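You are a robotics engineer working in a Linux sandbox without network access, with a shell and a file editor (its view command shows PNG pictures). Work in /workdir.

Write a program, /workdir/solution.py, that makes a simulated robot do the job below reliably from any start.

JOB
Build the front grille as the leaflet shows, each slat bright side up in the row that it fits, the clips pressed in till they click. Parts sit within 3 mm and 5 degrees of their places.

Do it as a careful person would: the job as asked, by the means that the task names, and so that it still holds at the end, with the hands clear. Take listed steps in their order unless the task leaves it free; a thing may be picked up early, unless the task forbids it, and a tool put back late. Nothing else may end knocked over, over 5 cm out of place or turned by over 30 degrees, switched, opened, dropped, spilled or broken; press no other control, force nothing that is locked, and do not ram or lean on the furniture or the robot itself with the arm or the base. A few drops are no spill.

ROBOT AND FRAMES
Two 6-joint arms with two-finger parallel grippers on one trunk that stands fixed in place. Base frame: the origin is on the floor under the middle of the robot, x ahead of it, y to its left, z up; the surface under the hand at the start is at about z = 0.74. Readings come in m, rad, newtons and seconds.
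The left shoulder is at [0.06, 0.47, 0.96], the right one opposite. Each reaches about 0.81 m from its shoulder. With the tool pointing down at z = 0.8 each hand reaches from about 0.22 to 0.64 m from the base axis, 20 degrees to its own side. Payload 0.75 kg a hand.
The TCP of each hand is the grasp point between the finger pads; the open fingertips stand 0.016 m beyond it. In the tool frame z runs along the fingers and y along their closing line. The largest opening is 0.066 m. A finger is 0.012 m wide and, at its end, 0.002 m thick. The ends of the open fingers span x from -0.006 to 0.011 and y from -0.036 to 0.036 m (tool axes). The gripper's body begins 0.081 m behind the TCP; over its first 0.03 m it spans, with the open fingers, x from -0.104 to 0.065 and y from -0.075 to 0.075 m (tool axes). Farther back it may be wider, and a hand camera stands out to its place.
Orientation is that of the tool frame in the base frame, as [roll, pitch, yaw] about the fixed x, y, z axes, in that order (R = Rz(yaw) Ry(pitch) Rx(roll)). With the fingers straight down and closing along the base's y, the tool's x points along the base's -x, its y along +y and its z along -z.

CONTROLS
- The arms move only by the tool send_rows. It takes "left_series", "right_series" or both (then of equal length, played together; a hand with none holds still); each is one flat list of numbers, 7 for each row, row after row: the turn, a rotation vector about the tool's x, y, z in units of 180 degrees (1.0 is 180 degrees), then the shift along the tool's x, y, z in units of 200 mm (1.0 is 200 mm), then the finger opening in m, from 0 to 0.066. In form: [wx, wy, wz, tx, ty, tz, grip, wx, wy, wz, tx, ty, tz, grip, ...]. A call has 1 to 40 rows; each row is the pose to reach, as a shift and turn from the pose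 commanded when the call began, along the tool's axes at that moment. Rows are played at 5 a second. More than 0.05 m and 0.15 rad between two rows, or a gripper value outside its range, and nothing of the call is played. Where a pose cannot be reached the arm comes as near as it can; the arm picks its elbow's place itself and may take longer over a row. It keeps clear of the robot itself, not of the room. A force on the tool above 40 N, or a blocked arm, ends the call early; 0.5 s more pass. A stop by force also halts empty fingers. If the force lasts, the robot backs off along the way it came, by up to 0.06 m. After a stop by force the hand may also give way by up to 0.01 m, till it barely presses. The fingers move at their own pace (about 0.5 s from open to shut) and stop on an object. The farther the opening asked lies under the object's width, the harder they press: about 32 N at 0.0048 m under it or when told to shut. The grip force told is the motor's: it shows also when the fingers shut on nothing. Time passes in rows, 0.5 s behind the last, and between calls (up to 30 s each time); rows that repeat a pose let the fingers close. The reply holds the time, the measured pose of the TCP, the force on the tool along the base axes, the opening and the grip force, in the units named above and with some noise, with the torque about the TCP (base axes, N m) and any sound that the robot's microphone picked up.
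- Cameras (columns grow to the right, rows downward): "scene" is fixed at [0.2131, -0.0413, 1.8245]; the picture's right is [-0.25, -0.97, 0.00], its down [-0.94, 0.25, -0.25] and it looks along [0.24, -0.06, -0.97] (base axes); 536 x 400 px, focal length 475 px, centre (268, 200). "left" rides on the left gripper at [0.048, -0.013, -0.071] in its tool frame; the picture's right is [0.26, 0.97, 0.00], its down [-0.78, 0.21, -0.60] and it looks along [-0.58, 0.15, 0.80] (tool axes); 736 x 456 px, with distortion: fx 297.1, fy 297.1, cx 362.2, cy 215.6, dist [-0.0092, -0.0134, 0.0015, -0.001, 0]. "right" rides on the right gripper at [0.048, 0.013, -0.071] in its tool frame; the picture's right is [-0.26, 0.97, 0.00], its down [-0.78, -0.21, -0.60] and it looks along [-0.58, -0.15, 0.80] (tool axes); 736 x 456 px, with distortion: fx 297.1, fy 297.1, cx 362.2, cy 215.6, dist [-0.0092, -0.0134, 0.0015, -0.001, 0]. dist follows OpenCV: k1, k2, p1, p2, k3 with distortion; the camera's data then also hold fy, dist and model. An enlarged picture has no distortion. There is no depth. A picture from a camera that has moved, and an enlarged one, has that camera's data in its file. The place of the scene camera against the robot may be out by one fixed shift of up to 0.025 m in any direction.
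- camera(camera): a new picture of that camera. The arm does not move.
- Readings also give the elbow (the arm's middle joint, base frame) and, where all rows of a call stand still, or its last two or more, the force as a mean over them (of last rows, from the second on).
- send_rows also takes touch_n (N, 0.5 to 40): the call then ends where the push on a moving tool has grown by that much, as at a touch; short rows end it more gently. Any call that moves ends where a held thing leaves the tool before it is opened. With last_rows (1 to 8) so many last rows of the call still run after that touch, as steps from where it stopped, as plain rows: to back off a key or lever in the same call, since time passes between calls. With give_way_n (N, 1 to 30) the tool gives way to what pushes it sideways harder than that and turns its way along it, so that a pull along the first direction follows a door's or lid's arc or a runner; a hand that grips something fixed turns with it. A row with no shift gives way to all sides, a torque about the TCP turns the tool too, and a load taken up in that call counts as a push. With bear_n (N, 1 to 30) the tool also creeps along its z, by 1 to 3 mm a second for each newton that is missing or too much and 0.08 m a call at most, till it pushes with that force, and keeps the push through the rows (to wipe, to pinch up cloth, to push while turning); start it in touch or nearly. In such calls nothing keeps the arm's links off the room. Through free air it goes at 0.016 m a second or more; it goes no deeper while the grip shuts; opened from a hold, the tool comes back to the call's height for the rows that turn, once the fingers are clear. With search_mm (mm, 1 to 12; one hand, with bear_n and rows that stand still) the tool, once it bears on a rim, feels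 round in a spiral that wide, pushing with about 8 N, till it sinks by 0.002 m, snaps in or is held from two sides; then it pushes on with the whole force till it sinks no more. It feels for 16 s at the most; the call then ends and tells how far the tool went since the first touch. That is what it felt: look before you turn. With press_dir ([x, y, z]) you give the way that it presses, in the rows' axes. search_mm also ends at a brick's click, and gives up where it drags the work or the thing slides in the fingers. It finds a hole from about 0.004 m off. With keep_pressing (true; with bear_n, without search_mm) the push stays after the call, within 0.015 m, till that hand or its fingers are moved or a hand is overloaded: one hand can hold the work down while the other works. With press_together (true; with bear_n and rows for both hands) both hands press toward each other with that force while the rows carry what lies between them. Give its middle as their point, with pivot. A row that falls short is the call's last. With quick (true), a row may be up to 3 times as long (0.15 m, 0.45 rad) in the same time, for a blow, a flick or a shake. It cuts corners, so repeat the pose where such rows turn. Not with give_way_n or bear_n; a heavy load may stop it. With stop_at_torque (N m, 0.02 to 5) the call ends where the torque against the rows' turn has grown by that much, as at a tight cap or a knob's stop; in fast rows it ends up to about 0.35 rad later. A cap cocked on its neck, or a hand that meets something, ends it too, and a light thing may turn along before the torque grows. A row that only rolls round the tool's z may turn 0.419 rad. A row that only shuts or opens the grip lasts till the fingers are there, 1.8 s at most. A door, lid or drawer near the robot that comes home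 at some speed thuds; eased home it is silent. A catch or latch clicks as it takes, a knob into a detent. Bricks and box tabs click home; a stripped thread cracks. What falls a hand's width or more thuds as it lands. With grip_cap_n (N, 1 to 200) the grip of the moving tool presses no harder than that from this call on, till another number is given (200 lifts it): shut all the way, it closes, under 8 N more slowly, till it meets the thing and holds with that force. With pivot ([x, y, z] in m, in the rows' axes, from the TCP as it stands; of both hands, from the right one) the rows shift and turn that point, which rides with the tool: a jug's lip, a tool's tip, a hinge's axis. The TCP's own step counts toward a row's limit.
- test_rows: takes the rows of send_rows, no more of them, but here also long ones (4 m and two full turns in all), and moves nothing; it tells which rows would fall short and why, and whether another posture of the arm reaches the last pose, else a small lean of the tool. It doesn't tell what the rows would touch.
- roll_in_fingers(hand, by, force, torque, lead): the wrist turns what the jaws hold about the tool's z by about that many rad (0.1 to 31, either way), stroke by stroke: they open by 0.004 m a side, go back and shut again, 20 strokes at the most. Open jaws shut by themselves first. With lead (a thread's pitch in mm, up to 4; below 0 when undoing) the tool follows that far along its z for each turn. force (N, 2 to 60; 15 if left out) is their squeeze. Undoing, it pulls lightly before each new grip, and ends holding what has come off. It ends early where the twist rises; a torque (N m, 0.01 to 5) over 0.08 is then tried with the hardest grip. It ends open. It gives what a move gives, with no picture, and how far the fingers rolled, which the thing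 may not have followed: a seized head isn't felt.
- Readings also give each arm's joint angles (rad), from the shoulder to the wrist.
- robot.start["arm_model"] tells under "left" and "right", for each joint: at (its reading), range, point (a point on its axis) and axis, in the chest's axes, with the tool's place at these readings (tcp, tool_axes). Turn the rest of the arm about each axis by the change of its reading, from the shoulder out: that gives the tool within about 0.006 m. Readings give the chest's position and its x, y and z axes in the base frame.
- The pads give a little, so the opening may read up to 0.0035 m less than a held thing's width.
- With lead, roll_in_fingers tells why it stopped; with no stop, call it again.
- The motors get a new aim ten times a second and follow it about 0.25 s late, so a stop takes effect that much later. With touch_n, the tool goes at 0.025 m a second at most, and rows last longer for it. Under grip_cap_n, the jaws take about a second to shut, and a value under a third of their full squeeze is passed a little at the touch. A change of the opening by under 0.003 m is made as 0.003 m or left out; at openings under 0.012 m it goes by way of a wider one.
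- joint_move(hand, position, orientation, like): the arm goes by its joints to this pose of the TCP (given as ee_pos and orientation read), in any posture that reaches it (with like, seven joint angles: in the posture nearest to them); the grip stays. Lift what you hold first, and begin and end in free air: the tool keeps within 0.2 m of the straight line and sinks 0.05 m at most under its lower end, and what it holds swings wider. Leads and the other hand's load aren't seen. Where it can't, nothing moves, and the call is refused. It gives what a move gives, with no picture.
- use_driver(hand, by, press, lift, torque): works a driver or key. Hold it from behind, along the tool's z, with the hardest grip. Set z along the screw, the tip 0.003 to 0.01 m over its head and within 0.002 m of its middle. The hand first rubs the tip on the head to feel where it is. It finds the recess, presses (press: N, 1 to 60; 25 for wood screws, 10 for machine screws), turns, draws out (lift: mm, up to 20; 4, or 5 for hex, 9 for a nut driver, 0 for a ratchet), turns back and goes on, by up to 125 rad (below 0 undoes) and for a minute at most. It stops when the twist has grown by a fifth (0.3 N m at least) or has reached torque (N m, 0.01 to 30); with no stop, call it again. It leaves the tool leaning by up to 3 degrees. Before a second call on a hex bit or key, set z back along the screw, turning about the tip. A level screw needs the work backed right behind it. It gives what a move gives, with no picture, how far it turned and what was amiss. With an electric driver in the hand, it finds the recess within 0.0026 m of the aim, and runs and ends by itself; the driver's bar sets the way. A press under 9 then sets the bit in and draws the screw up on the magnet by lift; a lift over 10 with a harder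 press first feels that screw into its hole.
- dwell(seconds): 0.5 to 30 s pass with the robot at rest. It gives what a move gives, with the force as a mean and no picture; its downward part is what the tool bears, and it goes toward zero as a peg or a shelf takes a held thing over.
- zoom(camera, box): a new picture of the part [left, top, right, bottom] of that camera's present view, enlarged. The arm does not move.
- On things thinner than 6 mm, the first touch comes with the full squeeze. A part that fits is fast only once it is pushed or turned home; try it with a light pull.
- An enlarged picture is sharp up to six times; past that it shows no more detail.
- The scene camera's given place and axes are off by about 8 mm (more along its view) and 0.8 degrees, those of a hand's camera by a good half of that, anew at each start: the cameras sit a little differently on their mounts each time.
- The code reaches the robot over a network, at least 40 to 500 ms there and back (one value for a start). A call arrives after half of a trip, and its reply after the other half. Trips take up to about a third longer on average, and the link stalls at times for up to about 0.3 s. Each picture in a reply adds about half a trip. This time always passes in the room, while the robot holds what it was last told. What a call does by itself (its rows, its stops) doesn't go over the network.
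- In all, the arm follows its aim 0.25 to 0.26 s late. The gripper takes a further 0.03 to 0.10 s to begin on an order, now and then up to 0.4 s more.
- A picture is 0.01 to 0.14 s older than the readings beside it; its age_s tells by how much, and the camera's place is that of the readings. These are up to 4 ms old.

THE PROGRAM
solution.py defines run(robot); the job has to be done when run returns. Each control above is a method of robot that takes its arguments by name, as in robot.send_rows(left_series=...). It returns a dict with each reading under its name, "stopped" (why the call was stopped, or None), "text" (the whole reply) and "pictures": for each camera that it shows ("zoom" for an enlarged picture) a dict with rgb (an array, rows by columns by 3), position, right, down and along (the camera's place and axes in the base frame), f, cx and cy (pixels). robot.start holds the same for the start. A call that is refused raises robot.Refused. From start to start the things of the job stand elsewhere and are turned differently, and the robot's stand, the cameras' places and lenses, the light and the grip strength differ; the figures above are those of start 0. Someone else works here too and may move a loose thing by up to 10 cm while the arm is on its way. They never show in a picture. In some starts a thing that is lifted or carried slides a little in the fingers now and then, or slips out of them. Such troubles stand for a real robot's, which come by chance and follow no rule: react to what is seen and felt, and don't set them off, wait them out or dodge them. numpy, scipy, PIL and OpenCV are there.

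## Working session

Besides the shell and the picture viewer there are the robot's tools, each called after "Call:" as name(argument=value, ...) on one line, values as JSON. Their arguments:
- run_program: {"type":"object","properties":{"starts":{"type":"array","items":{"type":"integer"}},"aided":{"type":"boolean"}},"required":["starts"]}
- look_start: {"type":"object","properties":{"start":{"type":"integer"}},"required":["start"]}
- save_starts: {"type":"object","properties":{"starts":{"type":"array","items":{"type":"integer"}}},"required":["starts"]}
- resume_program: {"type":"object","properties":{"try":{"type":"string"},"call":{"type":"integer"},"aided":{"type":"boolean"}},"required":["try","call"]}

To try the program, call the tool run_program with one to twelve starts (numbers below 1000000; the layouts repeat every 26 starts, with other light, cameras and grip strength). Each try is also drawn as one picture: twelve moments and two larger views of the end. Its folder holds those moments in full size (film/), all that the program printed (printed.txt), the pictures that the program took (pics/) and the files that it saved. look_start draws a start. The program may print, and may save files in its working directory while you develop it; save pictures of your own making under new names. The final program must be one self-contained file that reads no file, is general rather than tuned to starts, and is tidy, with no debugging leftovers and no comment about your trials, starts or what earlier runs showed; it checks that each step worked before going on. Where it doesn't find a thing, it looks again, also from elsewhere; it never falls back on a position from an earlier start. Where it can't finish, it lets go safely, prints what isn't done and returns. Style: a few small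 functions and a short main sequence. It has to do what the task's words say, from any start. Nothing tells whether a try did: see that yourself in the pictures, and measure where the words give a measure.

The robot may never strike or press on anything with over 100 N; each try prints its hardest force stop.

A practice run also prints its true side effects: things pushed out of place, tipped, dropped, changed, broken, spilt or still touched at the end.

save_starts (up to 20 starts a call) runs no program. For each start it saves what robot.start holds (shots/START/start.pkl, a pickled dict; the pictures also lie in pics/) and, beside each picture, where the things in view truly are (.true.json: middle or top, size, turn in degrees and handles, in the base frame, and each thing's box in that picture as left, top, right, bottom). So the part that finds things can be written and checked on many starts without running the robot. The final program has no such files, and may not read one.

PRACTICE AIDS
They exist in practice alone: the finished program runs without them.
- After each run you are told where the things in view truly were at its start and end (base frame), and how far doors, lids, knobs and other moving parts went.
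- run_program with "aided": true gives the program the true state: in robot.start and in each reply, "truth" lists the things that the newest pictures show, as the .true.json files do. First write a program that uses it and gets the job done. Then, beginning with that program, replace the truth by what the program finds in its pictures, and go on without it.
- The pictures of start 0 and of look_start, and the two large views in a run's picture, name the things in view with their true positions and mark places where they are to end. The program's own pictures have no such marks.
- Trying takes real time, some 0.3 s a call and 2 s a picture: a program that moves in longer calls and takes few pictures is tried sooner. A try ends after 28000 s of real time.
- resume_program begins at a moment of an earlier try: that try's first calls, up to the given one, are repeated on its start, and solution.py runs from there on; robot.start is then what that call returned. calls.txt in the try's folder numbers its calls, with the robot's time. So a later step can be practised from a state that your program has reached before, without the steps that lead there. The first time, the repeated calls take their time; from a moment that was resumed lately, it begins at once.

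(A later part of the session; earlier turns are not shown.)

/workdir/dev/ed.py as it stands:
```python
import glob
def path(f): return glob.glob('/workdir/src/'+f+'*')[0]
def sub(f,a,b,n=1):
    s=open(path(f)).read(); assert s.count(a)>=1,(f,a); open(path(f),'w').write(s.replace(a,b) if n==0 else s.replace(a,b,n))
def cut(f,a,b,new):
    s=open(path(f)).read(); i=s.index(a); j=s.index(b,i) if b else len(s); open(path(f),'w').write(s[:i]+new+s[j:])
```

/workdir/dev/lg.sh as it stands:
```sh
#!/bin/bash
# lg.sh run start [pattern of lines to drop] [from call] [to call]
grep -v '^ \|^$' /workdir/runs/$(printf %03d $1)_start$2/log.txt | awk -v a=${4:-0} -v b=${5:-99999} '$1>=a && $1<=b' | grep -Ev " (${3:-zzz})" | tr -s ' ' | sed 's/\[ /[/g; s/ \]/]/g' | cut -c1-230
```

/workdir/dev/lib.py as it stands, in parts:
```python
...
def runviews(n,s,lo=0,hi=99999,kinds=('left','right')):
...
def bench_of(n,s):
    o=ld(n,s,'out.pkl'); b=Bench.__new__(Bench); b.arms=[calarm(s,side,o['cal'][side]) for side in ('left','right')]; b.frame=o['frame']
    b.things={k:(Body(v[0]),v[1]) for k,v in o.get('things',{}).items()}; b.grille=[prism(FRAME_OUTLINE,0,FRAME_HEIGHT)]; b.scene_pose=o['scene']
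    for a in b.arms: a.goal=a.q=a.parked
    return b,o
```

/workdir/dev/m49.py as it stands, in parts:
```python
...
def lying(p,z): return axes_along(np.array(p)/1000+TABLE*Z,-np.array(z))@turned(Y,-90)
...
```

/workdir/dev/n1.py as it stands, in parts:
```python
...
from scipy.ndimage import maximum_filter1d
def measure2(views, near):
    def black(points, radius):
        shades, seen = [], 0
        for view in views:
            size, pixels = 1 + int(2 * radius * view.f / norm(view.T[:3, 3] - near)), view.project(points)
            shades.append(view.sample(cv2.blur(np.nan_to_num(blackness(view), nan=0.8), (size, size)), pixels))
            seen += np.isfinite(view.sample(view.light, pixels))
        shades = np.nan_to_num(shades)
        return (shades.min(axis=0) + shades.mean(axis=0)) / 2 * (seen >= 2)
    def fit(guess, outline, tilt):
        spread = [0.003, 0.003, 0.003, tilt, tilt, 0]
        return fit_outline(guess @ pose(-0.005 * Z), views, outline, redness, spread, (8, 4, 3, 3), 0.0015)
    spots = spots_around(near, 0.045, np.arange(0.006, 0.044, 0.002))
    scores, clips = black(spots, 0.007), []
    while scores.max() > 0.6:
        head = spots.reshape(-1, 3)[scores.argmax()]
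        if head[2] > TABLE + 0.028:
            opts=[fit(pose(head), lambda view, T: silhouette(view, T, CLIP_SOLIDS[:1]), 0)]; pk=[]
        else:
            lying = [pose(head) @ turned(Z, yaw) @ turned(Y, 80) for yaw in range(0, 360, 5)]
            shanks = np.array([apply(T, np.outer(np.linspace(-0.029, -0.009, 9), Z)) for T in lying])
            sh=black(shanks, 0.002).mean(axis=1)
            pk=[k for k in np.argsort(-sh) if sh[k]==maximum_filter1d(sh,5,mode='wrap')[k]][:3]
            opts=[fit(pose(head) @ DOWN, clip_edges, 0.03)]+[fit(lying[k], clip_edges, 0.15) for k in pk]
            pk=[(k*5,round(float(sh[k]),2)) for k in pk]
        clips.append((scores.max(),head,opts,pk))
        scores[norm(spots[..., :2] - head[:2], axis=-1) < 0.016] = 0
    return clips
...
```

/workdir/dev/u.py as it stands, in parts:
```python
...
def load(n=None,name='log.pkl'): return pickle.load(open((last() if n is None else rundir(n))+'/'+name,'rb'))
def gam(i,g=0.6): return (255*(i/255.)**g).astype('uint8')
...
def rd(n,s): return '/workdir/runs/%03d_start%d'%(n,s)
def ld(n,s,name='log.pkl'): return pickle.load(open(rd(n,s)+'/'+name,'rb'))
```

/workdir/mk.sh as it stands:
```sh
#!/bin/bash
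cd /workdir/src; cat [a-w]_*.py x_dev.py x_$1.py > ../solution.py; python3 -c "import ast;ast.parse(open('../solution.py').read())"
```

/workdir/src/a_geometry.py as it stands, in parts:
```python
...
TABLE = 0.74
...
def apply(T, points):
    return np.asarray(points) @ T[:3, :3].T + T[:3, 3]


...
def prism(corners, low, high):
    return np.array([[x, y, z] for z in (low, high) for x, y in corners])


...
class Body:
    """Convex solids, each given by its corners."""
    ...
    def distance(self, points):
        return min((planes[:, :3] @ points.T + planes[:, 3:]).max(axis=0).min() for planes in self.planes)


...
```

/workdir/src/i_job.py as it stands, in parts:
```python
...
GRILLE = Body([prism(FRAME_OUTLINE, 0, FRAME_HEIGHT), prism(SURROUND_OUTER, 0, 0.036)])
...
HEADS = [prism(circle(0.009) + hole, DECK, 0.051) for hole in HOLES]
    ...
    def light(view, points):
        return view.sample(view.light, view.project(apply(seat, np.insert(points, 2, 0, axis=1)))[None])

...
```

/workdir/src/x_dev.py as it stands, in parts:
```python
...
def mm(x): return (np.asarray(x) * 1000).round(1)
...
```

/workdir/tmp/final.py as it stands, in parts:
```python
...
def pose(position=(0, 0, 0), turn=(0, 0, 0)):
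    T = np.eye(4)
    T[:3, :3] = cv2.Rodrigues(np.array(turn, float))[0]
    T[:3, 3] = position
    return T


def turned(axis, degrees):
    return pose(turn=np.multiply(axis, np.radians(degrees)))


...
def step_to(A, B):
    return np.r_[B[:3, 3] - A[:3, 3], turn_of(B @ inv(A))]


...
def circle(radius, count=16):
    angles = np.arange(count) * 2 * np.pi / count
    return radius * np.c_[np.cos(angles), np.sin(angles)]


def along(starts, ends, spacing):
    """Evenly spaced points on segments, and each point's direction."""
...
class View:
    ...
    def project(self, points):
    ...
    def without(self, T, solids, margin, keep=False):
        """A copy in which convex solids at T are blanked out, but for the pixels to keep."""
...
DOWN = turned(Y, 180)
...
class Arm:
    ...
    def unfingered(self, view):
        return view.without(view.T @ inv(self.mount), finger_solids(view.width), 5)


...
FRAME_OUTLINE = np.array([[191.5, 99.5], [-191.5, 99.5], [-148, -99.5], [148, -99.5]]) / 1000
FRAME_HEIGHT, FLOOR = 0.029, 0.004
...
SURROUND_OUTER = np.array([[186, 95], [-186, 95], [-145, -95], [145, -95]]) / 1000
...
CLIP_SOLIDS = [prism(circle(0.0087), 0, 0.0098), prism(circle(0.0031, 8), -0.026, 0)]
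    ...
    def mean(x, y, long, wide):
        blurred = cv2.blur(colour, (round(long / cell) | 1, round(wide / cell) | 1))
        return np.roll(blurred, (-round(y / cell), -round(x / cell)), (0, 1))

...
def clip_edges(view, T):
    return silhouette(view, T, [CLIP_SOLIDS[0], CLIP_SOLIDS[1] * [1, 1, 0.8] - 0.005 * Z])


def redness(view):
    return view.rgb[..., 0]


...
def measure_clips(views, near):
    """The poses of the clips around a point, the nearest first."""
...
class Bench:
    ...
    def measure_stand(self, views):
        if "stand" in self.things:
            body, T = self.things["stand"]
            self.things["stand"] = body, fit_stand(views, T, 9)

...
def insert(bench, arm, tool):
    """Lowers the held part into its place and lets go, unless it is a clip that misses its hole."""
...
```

```bash
cd /workdir && grep -n "^CLIP_SOLIDS" -A3 src/*.py | head; sed -n '/^class Body/,/^def gap/p' src/a_geometry.py; cd dev; cat > n4.py <<'E'
from lib import *
R=pickle.load(open('n1.pkl','rb')); G=Body([prism(FRAME_OUTLINE,0,FRAME_HEIGHT)]); F={}
for n,s,c,sc,head,opts,pk in R:
    if (n,s) not in F: F[n,s]=ld(n,s,'out.pkl')['frame']
    low=lambda T: apply(T,np.vstack(CLIP_SOLIDS))[:,2].min()-TABLE
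    T,sh=max(opts,key=lambda o:o[1])
    if sh>0.28 and sh+sc>1.22:
        h=apply(T,0.005*Z); h[2]=TABLE+0.01; d=G.distance(apply(inv(F[n,s]),[h]))
        if d<0.015 or sh<0.5 or low(T)<-0.0015 or low(T)>0.008 and len(opts)>1: print(n,s,c,'%.2f %.2f'%(sc,sh),mm(T[:3,3]-TABLE*Z),T[:3,2].round(1),'dist',mm(d),'low',mm(low(T)))
E
python3 n4.py
```

```text
src/e_parts.py:10:CLIP_SOLIDS = [prism(circle(0.0087), 0, 0.0098), prism(circle(0.0031, 8), -0.026, 0)]
src/e_parts.py-11-POSTS = 0.055 * np.outer([-1.5, -0.5, 0.5, 1.5], X)
src/e_parts.py-12-STAND_SOLIDS = [prism(rectangle(0.103, 0.024), 0, 0.003),
src/e_parts.py-13-                *(prism(rectangle(0.0083, 0.0083), 0, 0.034) + post for post in POSTS)]
class Body:
    """Convex solids, each given by its corners."""

    def __init__(self, solids):
        self.solids = solids
        hulls = [ConvexHull(corners) for corners in solids]
        self.planes = [np.unique(hull.equations.round(7), axis=0) for hull in hulls]
        edges = [hull.points[sorted(pair)] for hull in hulls for face in hull.simplices
                 for pair in itertools.combinations(face, 2)]
        points = [np.linspace(a, b, 2 + min(20, int(norm(b - a) / 0.006))) for a, b in edges]
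        self.points = np.unique(np.vstack(points).round(6), axis=0)
        self.middle = (self.points.min(axis=0) + self.points.max(axis=0)) / 2
        self.radius = norm(self.points - self.middle, axis=1).max()

    def distance(self, points):
        return min((planes[:, :3] @ points.T + planes[:, 3:]).max(axis=0).min() for planes in self.planes)


def gap(a, A, b, B):
68 1055 694 1.00 0.50 [562.5 -39.3   8.9] [ 0.1 -1.   0. ] dist 69.1 low 0.2
68 1059 966 0.90 0.50 [560.5  82.5  13.2] [ 0.7 -0.7  0.2] dist 88.1 low 4.0
68 1063 506 0.99 0.68 [530.2 128.7   8.6] [0.3 0.9 0.2] dist 12.2 low 0.1
68 1063 506 0.85 0.37 [521.  112.9   6.6] [ 0.1  1.  -0. ] dist 2.3 low -2.5
68 1064 901 1.00 0.36 [514.6   8.    9.4] [ 0.7 -0.8  0. ] dist 27.3 low 0.7
68 1065 608 0.99 0.57 [523.8 121.8   9.2] [-0.9 -0.4  0.2] dist 12.0 low 0.1
68 1065 675 0.99 0.57 [523.8 121.8   8.8] [-0.9 -0.4  0.2] dist 12.1 low -0.3
68 1065 777 0.99 0.57 [523.7 121.7   9. ] [-0.9 -0.4  0.2] dist 12.0 low 0.0
68 1065 777 0.83 0.43 [510.6 111.   14.1] [ 0.1  1.  -0. ] dist 4.0 low 5.3
68 1065 777 0.79 0.50 [505.7 138.   27.3] [0.9 0.3 0.1] dist 1.7 low 18.7
68 1065 835 1.00 0.56 [523.5 124.2   8.8] [-0.9 -0.3  0.2] dist 11.4 low -0.5
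68 1065 835 0.88 0.35 [506.4 108.    6.1] [-0.   0.2 -1. ] dist -0.0 low -4.9
68 1065 835 0.87 0.41 [508.9 148.8  -2.7] [-0.1 -1.  -0.2] dist -0.7 low -12.9
68 1065 835 0.76 0.49 [505.5 160.5  16.7] [1.  0.1 0.2] dist 0.0 low 7.7
68 1065 835 0.75 0.65 [499.5  85.9  11.2] [ 1.  0. -0.] dist -0.3 low 2.5
69 1069 459 0.93 0.31 [ 619.9 -203.8   11.9] [-0.7  0.6  0.4] dist 76.0 low -1.4
69 1069 726 1.00 0.76 [646.8  20.2   8. ] [-1.   0.1  0.3] dist 67.5 low -1.8
69 1069 842 1.00 0.71 [646.7  20.3   8.2] [-1.   0.1  0.3] dist 67.3 low -1.6
69 1069 900 0.99 0.75 [603.7  77.2   8.2] [-1.  -0.1  0.3] dist 16.3 low -1.6
69 1074 676 0.75 0.47 [441.1  97.6   9.2] [-0.3  0.9  0.2] dist 3.7 low 0.8
69 1074 1152 0.79 0.49 [ 551.7 -226.7    1.7] [ 0.1 -1.   0. ] dist 0.5 low -7.0
69 1074 1152 0.75 0.52 [ 548.2 -197.4    1.8] [-0.1  1.   0.1] dist -0.0 low -6.8
69 1074 1152 0.74 0.49 [ 549.9 -211.     2.3] [ 0.1 -1.   0. ] dist 0.2 low -6.4
69 1074 1194 0.79 0.57 [ 552.  -222.9    4.7] [ 0.1 -1.   0.1] dist 1.2 low -4.0
69 1074 1194 0.79 0.52 [ 550.  -201.5    4.6] [-0.1  1.   0.1] dist 1.5 low -4.0
69 1074 1194 0.76 0.52 [ 548.2 -186.     4.4] [-0.1  1.   0.2] dist 1.5 low -5.0
69 1074 1194 0.75 0.57 [ 553.8 -238.6    4.8] [ 0.1 -1.   0.1] dist 1.3 low -3.8
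69 1074 1194 0.73 0.52 [ 546.2 -169.3    6.2] [-0.1  1.   0.2] dist 1.0 low -2.3
```

```bash
cd /workdir && dev/lg.sh 68 1064 'things|around|hint|surround|SEATED|head|low' 852 960 | cut -c1-170 | head -30; cd dev; cat > n5.py <<'E'
from lib import *
R=pickle.load(open('n1.pkl','rb')); ims=[]
for n,s,c in eval(sys.argv[1]):
    r=max((r for r in R if r[:3]==(n,s,c)),key=lambda r:r[3]); sc,head,opts,pk=r[3:]
    print(pk,[round(o[1],2) for o in opts])
    for v in runviews(n,s,c-12,c)[0][-3:]:
        u=v.project(head); x,y=int(u[0]),int(u[1]); im=cv2.copyMakeBorder(gam(v.rgb),80,80,80,80,0)[y:y+160,x:x+160]
        im=cv2.resize(im,(480,480),interpolation=cv2.INTER_CUBIC)
        for (T,_),col in zip(opts[1:],((0,255,0),(255,0,0),(0,0,255))):
            P,_=along(*clip_edges(v,T),0.0015)
            for w in v.project(apply(T,P)): cv2.circle(im,(int((w[0]-x+80)*3+1),int((w[1]-y+80)*3+1)),1,col,-1)
        ims.append(im)
cv2.imwrite('/workdir/tmp/m.png',np.vstack([np.hstack(ims[i:i+3]) for i in range(0,len(ims),3)])[...,::-1])
E
python3 n5.py "[(68,1064,901),(69,1069,459)]"
```

```text
852 ===== clip 4 1
872 hardness []
882 hardness []
891 hardness []
901 clip 1.0 0.3 [521.6 1.2 11.9] [-0.65 0.74 0.16]
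901 clip 0.76 0.22 [510.6 9.7 8.] [-0.08 0.02 -1.]
901 clip 0.71 0.25 [495.1 30.5 4.3] [-0.3 0.33 -0.9]
901 clip 0.69 0.18 [529.9 -15.9 12.1] [-0.05 -0.2 -0.98]
901 clip 0.63 0.32 [495.4 37.8 16.6] [-0.2 -0.01 -0.98]
901 clip 0.63 0.41 [493.3 -6.7 6.5] [-0.28 0.04 -0.96]
901 hardness [8.8]
911 hardness [8.8]
921 hardness [8.8]
921 plan 44.1 r [4.5 0. -13.] 90 c23.9 0.017; l [0. 2.5 -9.] 90 c0.0 None; r [0. 0. 0.3] 11 c0.0 None; r [0. 0. 0.3] 11 c0.2 0.026;
930 settle [-1.9 -1.6 -2.7 -5.2 3.5 -1.6]
931 miss [0.8 0.3 2.2] 2.0
935 settle [0.6 -0. -0.6 -0.1 -0.8 0.5]
936 miss [0. 0.7 0.5] 0.8
937 grip 5 6.5 6.3 2087.9
938 grip 200 6.5 6.1 2089.0
938 closed right 6.5 6.6 [-1. 2.6 -0.1 -6.1 1.4 2.1]
940 stand 0.0
943 held 0.78 0.67 [-1.8 2.9] -2 [1.2 -0.2]
943 plan 20.2 r [2.6 -0. -15.7] 92 c0.0 None; l [0. 2.5 -9.] 90 c0.0 None; r [0. 0. 0.3] 11 c0.0 None; r [0. 0. 0.3] 11 c0.2 0.026;
951 settle [0.5 0.8 0. 0.4 -2.7 -1.8]
952 miss [-0.3 0.5 0.6] 0.8
953 grip 5 37.2 4.6 2133.3
954 grip 200 36.2 30.9 2134.4
954 closed left 36.2 38.0 [-1.5 -0.3 -1.3 0.5 -3.6 4.1]
960 held 0.72 0.42 [-0.7 0.3] 152 [1.4 2.8]
[(np.int64(135), 0.93), (np.int64(330), 0.78), (np.int64(345), 0.71)] [np.float64(0.19), np.float64(0.3), np.float64(0.36), np.float64(0.2)]
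[] [np.float64(0.99)]
```

View /workdir/tmp/m.png

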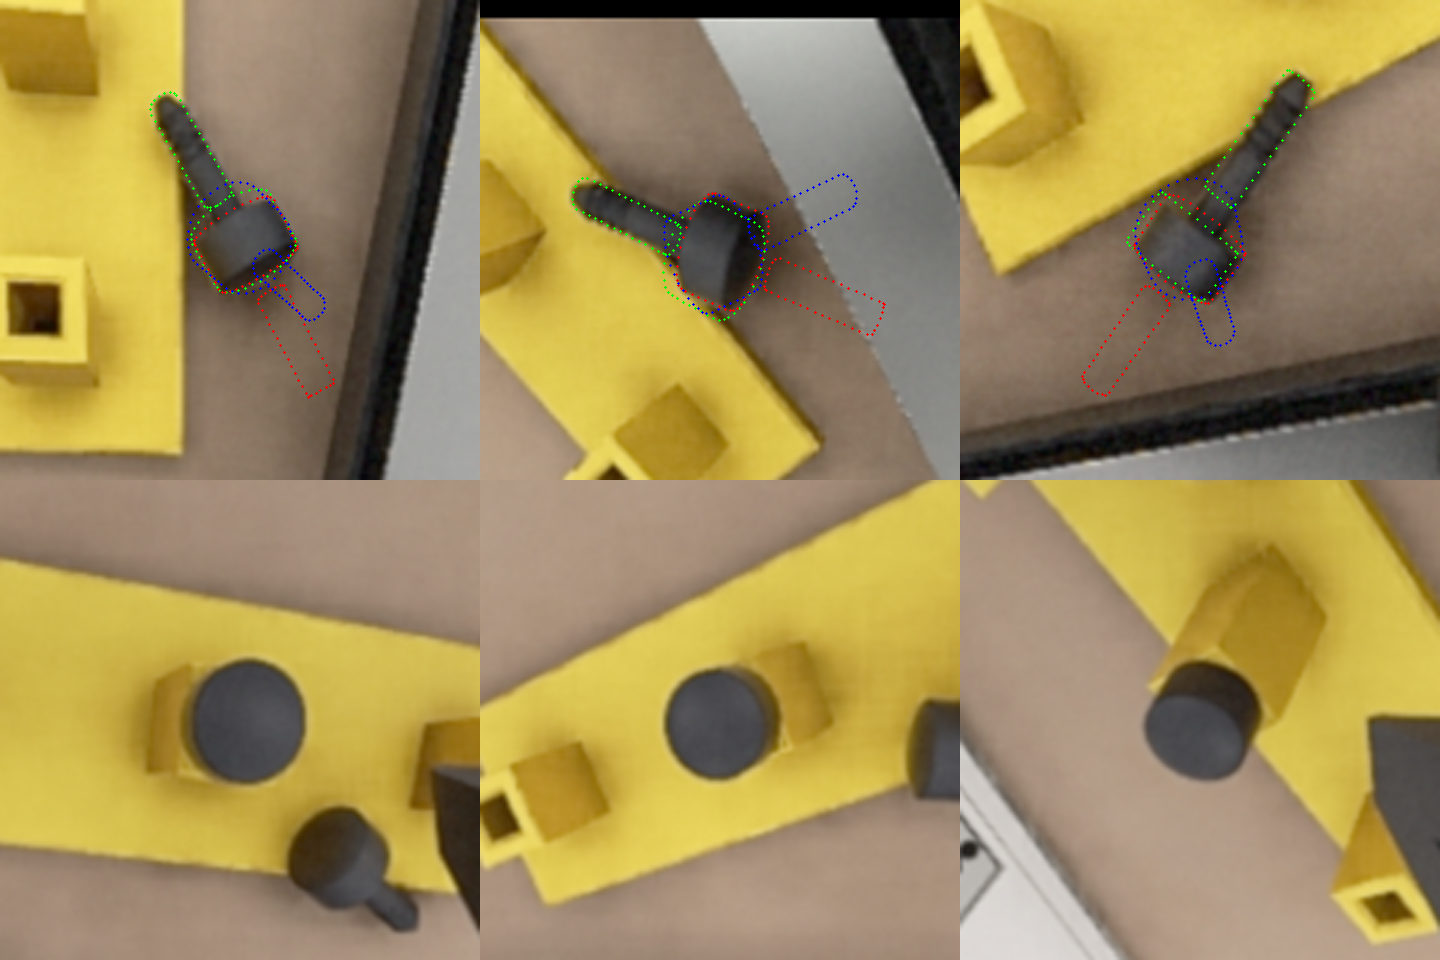

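```bash
cd /workdir/dev && sed -n '/^def fit_outline/,/^def /p' ../src/b_view.py | head -50; python3 - <<'E'
s=open('n1.py').read()
s=s.replace("[fit(lying[k], clip_edges, 0.15) for k in pk]","[fit(lying[k]@S, clip_edges, 0.15) for k in pk for S in STARTS]")
s=s.replace("def measure2","STARTS=[np.eye(4),pose(0.003*Z),pose(-0.003*Z),turned(Y,12),pose(0.003*Z)@turned(Y,12)]\ndef measure2")
s=s.replace("scores.max() > 0.6","scores.max() > 0.66").replace("n1.pkl","n6.pkl").replace("Pool(4)","Pool(2)")
open('n6.py','w').write(s)
E
time OMP_NUM_THREADS=1 timeout 570 python3 n6.py 68,69 2>&1 | grep -v '^[0-9]* ' | tail -5
```

```text
def fit_outline(T, views, outline, image_of, spread, reaches, spacing=0.004):
    """Refines the pose T until outline(view, T) lies on the edges in the pictures.

    spread is the uncertainty of T in its own axes. Returns the pose and the share of the
    visible outline that is borne out.
    """
    step, spread = np.zeros(6), np.asarray(spread, float) + 1e-9
    images = [image_of(view) for view in views]

    def at(step):
        return T @ pose(step[:3] * spread[:3], step[3:] * spread[3:])

    def misses(step):
        return np.concatenate([((view.project(apply(at(step), points)) - found) * outward).sum(axis=1)
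                               for view, points, found, outward in matches])

    for reach in reaches:
        matches, visible, now = [], 0, at(step)
        for view, image in zip(views, images):
            points, ways = along(*outline(view, now), spacing)
            seen = np.isfinite(view.sample(image, view.project(apply(now, points))[None])[0])
            found, outward, rise = find_edges(view, image, apply(now, points), ways @ now[:3, :3].T, reach)
            good = seen & (rise > max(4, 0.35 * np.percentile(rise, 90)))
            matches.append((view, points[good], found[good], outward[good]))
            visible += seen.sum()
        step = least_squares(lambda s: np.r_[misses(s), s], step, loss="cauchy",
                             f_scale=max(0.7, reach / 5)).x
    return at(step), (np.abs(misses(step)) < 1.2).sum() / max(visible, 12)


def shows(view, T, solids):
252
real	3m13.186s
user	5m50.139s
sys	0m5.504s
```

```bash
cd /workdir/dev && cat > n7.py <<'E'
from lib import *
R=pickle.load(open('n6.pkl','rb')); G=Body([prism(FRAME_OUTLINE,0,FRAME_HEIGHT)]); F={}
low=lambda T: apply(T,np.vstack(CLIP_SOLIDS))[:,2].min()-TABLE
good=[]
for n,s,c,sc,head,opts,pk in R:
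    if len(opts)==1: continue
    if (n,s) not in F: F[n,s]=ld(n,s,'out.pkl')['frame']
    T,sh=max(opts,key=lambda o:o[1])
    h=apply(T,0.005*Z); h[2]=TABLE+0.01; d=G.distance(apply(inv(F[n,s]),[h]))
    if sh>0.28 and sh+sc>1.22 and d>0.0055:
        good.append((n,s,c,sc,opts,T,sh,pk))
        if sh<0.55 or sh-opts[1][1]>0.1: print(n,s,c,'%.2f %.2f'%(sc,sh),mm(T[:3,3]-TABLE*Z),T[:3,2].round(1),'d',mm(d),'low',mm(low(T)),' '.join('%d'%(100*o[1]) for o in opts))
print(len(good))
for name,peaks,starts in [('old',1,[0]),('3x1',3,[0]),('2x[0,1]',2,[0,1]),('2x[0,2]',2,[0,2]),('2x[0,3]',2,[0,3]),('2x[0,4]',2,[0,4]),('3x[0,3]',3,[0,3]),('3x[0,1]',3,[0,1])]:
    bad=[]
    for n,s,c,sc,opts,T,sh,pk in good:
        sub=[opts[0]]+[opts[1+5*p+k] for p in range(min(peaks,len(pk))) for k in starts]
        S,s2=max(sub,key=lambda o:o[1])
        if norm(apply(S,-0.01*Z)-apply(T,-0.01*Z))>0.0015 or S[:3,2]@T[:3,2]<0.98: bad.append((s,c))
    print(name,len(bad),bad)
E
python3 n7.py
```

```text
68 1055 694 1.00 0.50 [562.5 -39.2   8.9] [ 0.1 -1.   0. ] d 69.1 low 0.2 31 49 49 49 50 49 24 17 24 15 17 19 23 18 21 21
68 1059 966 0.90 0.50 [560.5  82.5  13.3] [ 0.7 -0.7  0.2] d 88.1 low 4.0 14 49 49 49 50 49 23 22 22 23 23 35 25 35 33 33
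68 1064 901 1.00 0.37 [514.6   8.    9.3] [ 0.7 -0.8  0. ] d 27.4 low 0.6 18 30 34 29 34 33 35 17 35 35 19 19 19 37 21 17
68 1065 675 0.99 0.58 [523.8 121.8   8.9] [-0.9 -0.4  0.2] d 12.1 low -0.3 23 22 21 20 20 22 57 57 33 57 58 23 24 19 20 19
68 1065 777 0.99 0.58 [523.7 121.7   9.1] [-0.9 -0.4  0.2] d 12.0 low 0.1 22 18 16 22 22 16 57 57 54 57 58 24 21 26 23 25
69 1069 459 0.93 0.31 [ 619.8 -203.7   12.1] [-0.7  0.6  0.4] d 76.0 low -1.7 24 22 17 26 30 17 18 18 18 20 21 31 31 30 31 15
69 1072 534 0.86 0.50 [ 591.7 -245.4   10. ] [-0.2 -0.9  0.3] d 20.3 low -0.4 25 25 24 20 27 27 21 20 22 22 21 27 17 50 20 13
69 1074 686 0.99 0.56 [ 648.  -130.6   13.4] [-0.9 -0.3  0.2] d 101.6 low 4.0 34 29 30 29 28 28 56 55 55 55 56 28 30 28 30 26
69 1074 743 0.99 0.59 [ 648.1 -130.6   13.5] [-0.9 -0.3  0.2] d 101.7 low 4.1 36 30 31 31 32 32 57 57 57 57 58 24 17 18 24 22
69 1074 800 0.99 0.55 [ 649.2 -130.7   13.9] [-0.9 -0.3  0.2] d 102.7 low 5.4 32 31 32 31 31 32 54 55 55 55 54 23 24 19 23 22
69 1074 861 1.00 0.54 [ 649.3 -130.6   13.6] [-0.9 -0.3  0.2] d 102.9 low 4.3 33 30 31 30 30 30 53 53 52 53 53 20 24 19 20 21
69 1077 545 0.97 0.53 [ 630.6 -182.4   13.9] [ 0.4 -0.9  0.2] d 106.7 low 5.4 31 52 52 52 53 53 27 26 24 17 15 20 20 19 21 20
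101
old 9 [(1064, 901), (1065, 675), (1065, 777), (1069, 459), (1072, 534), (1074, 686), (1074, 743), (1074, 800), (1074, 861)]
3x1 1 [(1072, 534)]
2x[0,1] 2 [(1069, 459), (1072, 534)]
2x[0,2] 2 [(1069, 459), (1072, 534)]
2x[0,3] 2 [(1069, 459), (1072, 534)]
2x[0,4] 2 [(1069, 459), (1072, 534)]
3x[0,3] 1 [(1072, 534)]
3x[0,1] 1 [(1072, 534)]
```

```bash
cd /workdir/dev && python3 - <<'E'
s=open('n1.py').read()
s=s.replace("views, outline, redness, spread","views, outline, lambda v: 80*np.log(redness(v)+15), spread")
s=s.replace("n1.pkl","n8.pkl").replace("Pool(4)","Pool(2)")
open('n8.py','w').write(s)
E
time OMP_NUM_THREADS=1 timeout 570 python3 n8.py 68,69 2>&1 | grep -v '^[0-9]* ' | tail -5
cat > n9.py <<'E'
from lib import *
A=pickle.load(open('n1.pkl','rb')); B=pickle.load(open('n8.pkl','rb')); G=Body([prism(FRAME_OUTLINE,0,FRAME_HEIGHT)]); F={}
low=lambda T: apply(T,np.vstack(CLIP_SOLIDS))[:,2].min()-TABLE
D=[]
for (n,s,c,sc,head,opts,pk),b in zip(A,B):
    if (n,s) not in F: F[n,s]=ld(n,s,'out.pkl')['frame']
    T,sh=max(opts,key=lambda o:o[1]); S,s2=max(b[5],key=lambda o:o[1])
    h=apply(S,0.005*Z); h[2]=TABLE+0.01; d=G.distance(apply(inv(F[n,s]),[h]))
    ok=[x>0.28 and x+sc>1.22 and d>0.0055 for x in (sh,s2)]
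    if any(ok):
        same=norm(apply(S,-0.01*Z)-apply(T,-0.01*Z))<0.0015 and S[:3,2]@T[:3,2]>0.98
        if same: D.append([sh,s2,*1000*step_to(T,S)[:3]])
        if not same or not all(ok) or min(sh,s2)<0.53: print(n,s,c,'%.2f lin %.2f log %.2f'%(sc,sh,s2),mm(T[:3,3]-TABLE*Z),T[:3,2].round(1),mm(S[:3,3]-TABLE*Z),S[:3,2].round(1),'d',mm(d),'low',mm(low(S)),' '.join('%d'%(100*o[1]) for o in b[5]))
print(len(D),np.mean(D,0).round(2),np.std(D,0).round(2))
E
python3 n9.py
```

```text
302
68 1055 694 1.00 lin 0.50 log 0.64 [562.5 -39.3   8.9] [ 0.1 -1.   0. ] [562.5 -39.2   8.7] [ 0.1 -1.   0. ] d 69.1 low 0.0 34 64 24 19
68 1059 966 0.90 lin 0.50 log 0.56 [560.5  82.5  13.2] [ 0.7 -0.7  0.2] [560.4  82.4  13.3] [ 0.7 -0.7  0.2] d 87.9 low 3.8 25 55 24 37
68 1061 609 0.92 lin 0.60 log 0.51 [547.5 -63.8  13.5] [-0.8  0.5  0.2] [547.6 -63.7  13. ] [-0.8  0.5  0.2] d 82.5 low 4.5 35 51 25 24
68 1064 901 1.00 lin 0.36 log 0.60 [514.6   8.    9.4] [ 0.7 -0.8  0. ] [521.2   0.7   9.1] [-0.7  0.7  0. ] d 27.3 low 0.4 14 59 39 25
69 1069 459 0.93 lin 0.31 log 0.34 [ 619.9 -203.8   11.9] [-0.7  0.6  0.4] [ 620.  -204.3   11.1] [-0.7  0.6  0.3] d 76.0 low -0.7 27 28 16 33
69 1077 459 0.94 lin 0.67 log 0.70 [ 629.4 -182.2   13.9] [ 0.3 -0.9  0.2] [ 629.3 -181.6   13. ] [ 0.3 -0.9  0.3] d 104.9 low 2.5 39 69 30 18
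69 1077 545 0.97 lin 0.53 log 0.61 [ 630.7 -182.4   13.9] [ 0.4 -0.9  0.2] [ 630.6 -182.3   13.9] [ 0.4 -0.9  0.2] d 106.7 low 5.3 36 61 20 22
139 [ 0.75  0.72  0.04  0.02 -0.22] [0.15 0.11 0.12 0.12 0.19]
real	1m6.008s
user	1m56.419s
sys	0m3.436s
```

```bash
cd /workdir && python3 - <<'E'
import sys; sys.path.insert(0,'dev')
from ed import sub
sub('a','from scipy.optimize import','from scipy.ndimage import maximum_filter1d\nfrom scipy.optimize import')
sub('e','''def redness(view):
    return view.rgb[..., 0]
''','''def redness(view):
    return view.rgb[..., 0]


def log_redness(view):
    """Shows an edge in the shade as clearly as one in the light."""
    return 80 * np.log(redness(view) + 15)
''')
sub('e','views, outline, redness, spread','views, outline, log_redness, spread')
sub('e','''            T, share = max(fit(lying[black(shanks, 0.002).mean(axis=1).argmax()], clip_edges, 0.15),
                           fit(pose(head) @ DOWN, clip_edges, 0.03), key=lambda option: option[1])
''','''            shades = black(shanks, 0.002).mean(axis=1)
            peaks = np.argsort(-shades * (shades == maximum_filter1d(shades, 5, mode="wrap")))[:3]
            options = [fit(lying[k], clip_edges, 0.15) for k in peaks] + [fit(pose(head) @ DOWN, clip_edges, 0.03)]
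            T, share = max(options, key=lambda option: option[1])
''')
sub('e','''        if share > 0.28 and share + scores.max() > 1.22:
''','''        if share > 0.28 and share + scores.max() > 1.22 and apply(T, CLIP_SOLIDS[0])[:, 2].min() > TABLE - 0.004:
''')
sub('i','''def around_clip(bench, T, clips):
    fallen = GRILLE.distance(apply(inv(bench.frame), [T[:3, 3] * [1, 1, 0] + TABLE * Z])) < 0.001
    return''','''def off_grille(bench, T):
    """How far the head of the clip at T is from the grille, seen from above."""
    return GRILLE.distance(apply(inv(bench.frame), [apply(T, 0.005 * Z) * [1, 1, 0] + TABLE * Z]))


def around_clip(bench, T, clips):
    fallen = off_grille(bench, T) < 0.001
    return''')
sub('i','''        if clips:
            bench.measure_stand(views)
''','''        clips = [T for T in clips if off_grille(bench, T) > 0.005]
        if clips:
            bench.measure_stand(views)
''')
sub('i','TRIES = 8','TRIES = 10')
E
cat > dev/n10.py <<'E'
from lib import *
import re
for n,s,c in [(69,1074,686),(69,1074,1194),(68,1064,901),(68,1065,835),(69,1072,534),(68,1063,506),(69,1069,459)]:
    b,o=bench_of(n,s); l=next(l for l in open(rd(n,s)+'/log.txt') if l.startswith('%d clip'%c))
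    p=np.array(re.search(r'\[(.*?)\]',l)[1].split(),float)/1000+TABLE*Z
    vs=[b.arms[v.side=='right'].unfingered(v).without(b.frame,[b.grille[0],prism(SURROUND_OUTER,0,0.04),*HEADS],1) for v in runviews(n,s,c-12,c)[0][-3:]]
    t=time.time(); C=measure_clips(vs,p)
    print(n,s,c,'%.1fs'%(time.time()-t),[(mm(T[:3,3]-TABLE*Z).tolist(),T[:3,2].round(1).tolist(),round(1000*off_grille(b,T),1)) for T in C])
E
cd dev && python3 n10.py 2>&1 | grep -v "^[0-9]* clip"; grep -n "SURROUND_OUTER =\|FRAME_OUTLINE =" -A1 ../src/*.py
```

```text
69 1074 686 1.0s [([648.3, -130.6, 13.5], [-0.9, -0.3, 0.2], np.float64(101.8)), ([647.7, -101.6, 13.8], [-0.8, 0.6, 0.2], np.float64(105.4))]
69 1074 1194 1.8s [([588.5, -199.8, 13.6], [-1.0, -0.1, 0.2], np.float64(35.0)), ([548.3, -193.5, 6.5], [0.1, -1.0, 0.2], np.float64(0.5)), ([551.7, -221.2, 4.6], [0.1, -1.0, 0.2], np.float64(1.1)), ([542.5, -185.6, 18.6], [1.0, 0.1, 0.3], np.float64(0.4))]
68 1064 901 2.3s [([521.2, 0.7, 9.1], [-0.7, 0.7, 0.0], np.float64(27.3)), ([491.6, 1.3, 8.9], [0.0, -1.0, 0.2], np.float64(1.1)), ([491.9, 33.5, 8.9], [-0.0, -1.0, -0.2], np.float64(1.0))]
68 1065 835 2.2s [([523.4, 124.2, 8.6], [-0.9, -0.3, 0.2], np.float64(11.3)), ([510.0, 133.6, 16.6], [0.1, -0.3, -1.0], np.float64(2.2)), ([506.8, 113.4, 15.2], [0.0, 0.1, -1.0], np.float64(0.0)), ([504.8, 157.2, 12.2], [1.0, 0.0, 0.1], np.float64(0.0)), ([499.2, 84.1, 14.2], [1.0, -0.1, 0.1], np.float64(0.0))]
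69 1072 534 1.3s [([592.1, -246.1, 8.9], [-0.2, -1.0, 0.2], np.float64(20.8))]
68 1063 506 1.1s [([530.1, 128.6, 8.5], [0.3, 0.9, 0.2], np.float64(12.2)), ([520.8, 112.8, 5.9], [0.1, 1.0, -0.1], np.float64(2.1)), ([514.1, 90.7, 7.7], [-0.5, -0.9, 0.2], np.float64(0.0))]
69 1069 459 0.3s [([631.8, -169.1, 36.5], [0.0, 0.0, 1.0], np.float64(86.3)), ([620.0, -204.3, 11.1], [-0.7, 0.6, 0.3], np.float64(76.0))]
../src/d_calibrate.py:3:FRAME_OUTLINE = np.array([[191.5, 99.5], [-191.5, 99.5], [-148, -99.5], [148, -99.5]]) / 1000
../src/d_calibrate.py-4-FRAME_HEIGHT, FLOOR = 0.029, 0.004
--
../src/e_parts.py:4:SURROUND_OUTER = np.array([[186, 95], [-186, 95], [-145, -95], [145, -95]]) / 1000
../src/e_parts.py-5-SURROUND_INNER = np.array([[155, 75], [-155, 75], [-123, -75], [123, -75]]) / 1000
```

```bash
cd /workdir && sed -i 's/off_grille(bench, T) > 0.005\]/off_grille(bench, T) > 0.004]/' src/i_job.py && grep -n "off_grille" src/i_job.py && ./mk.sh full && python3 dev/final.py /workdir/tmp/final_test.py
```

```text
150:def off_grille(bench, T):
156:    fallen = off_grille(bench, T) < 0.001
176:        clips = [T for T in clips if off_grille(bench, T) > 0.004]
unused: []
undefined: []
1946 lines; 0 over 120
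```

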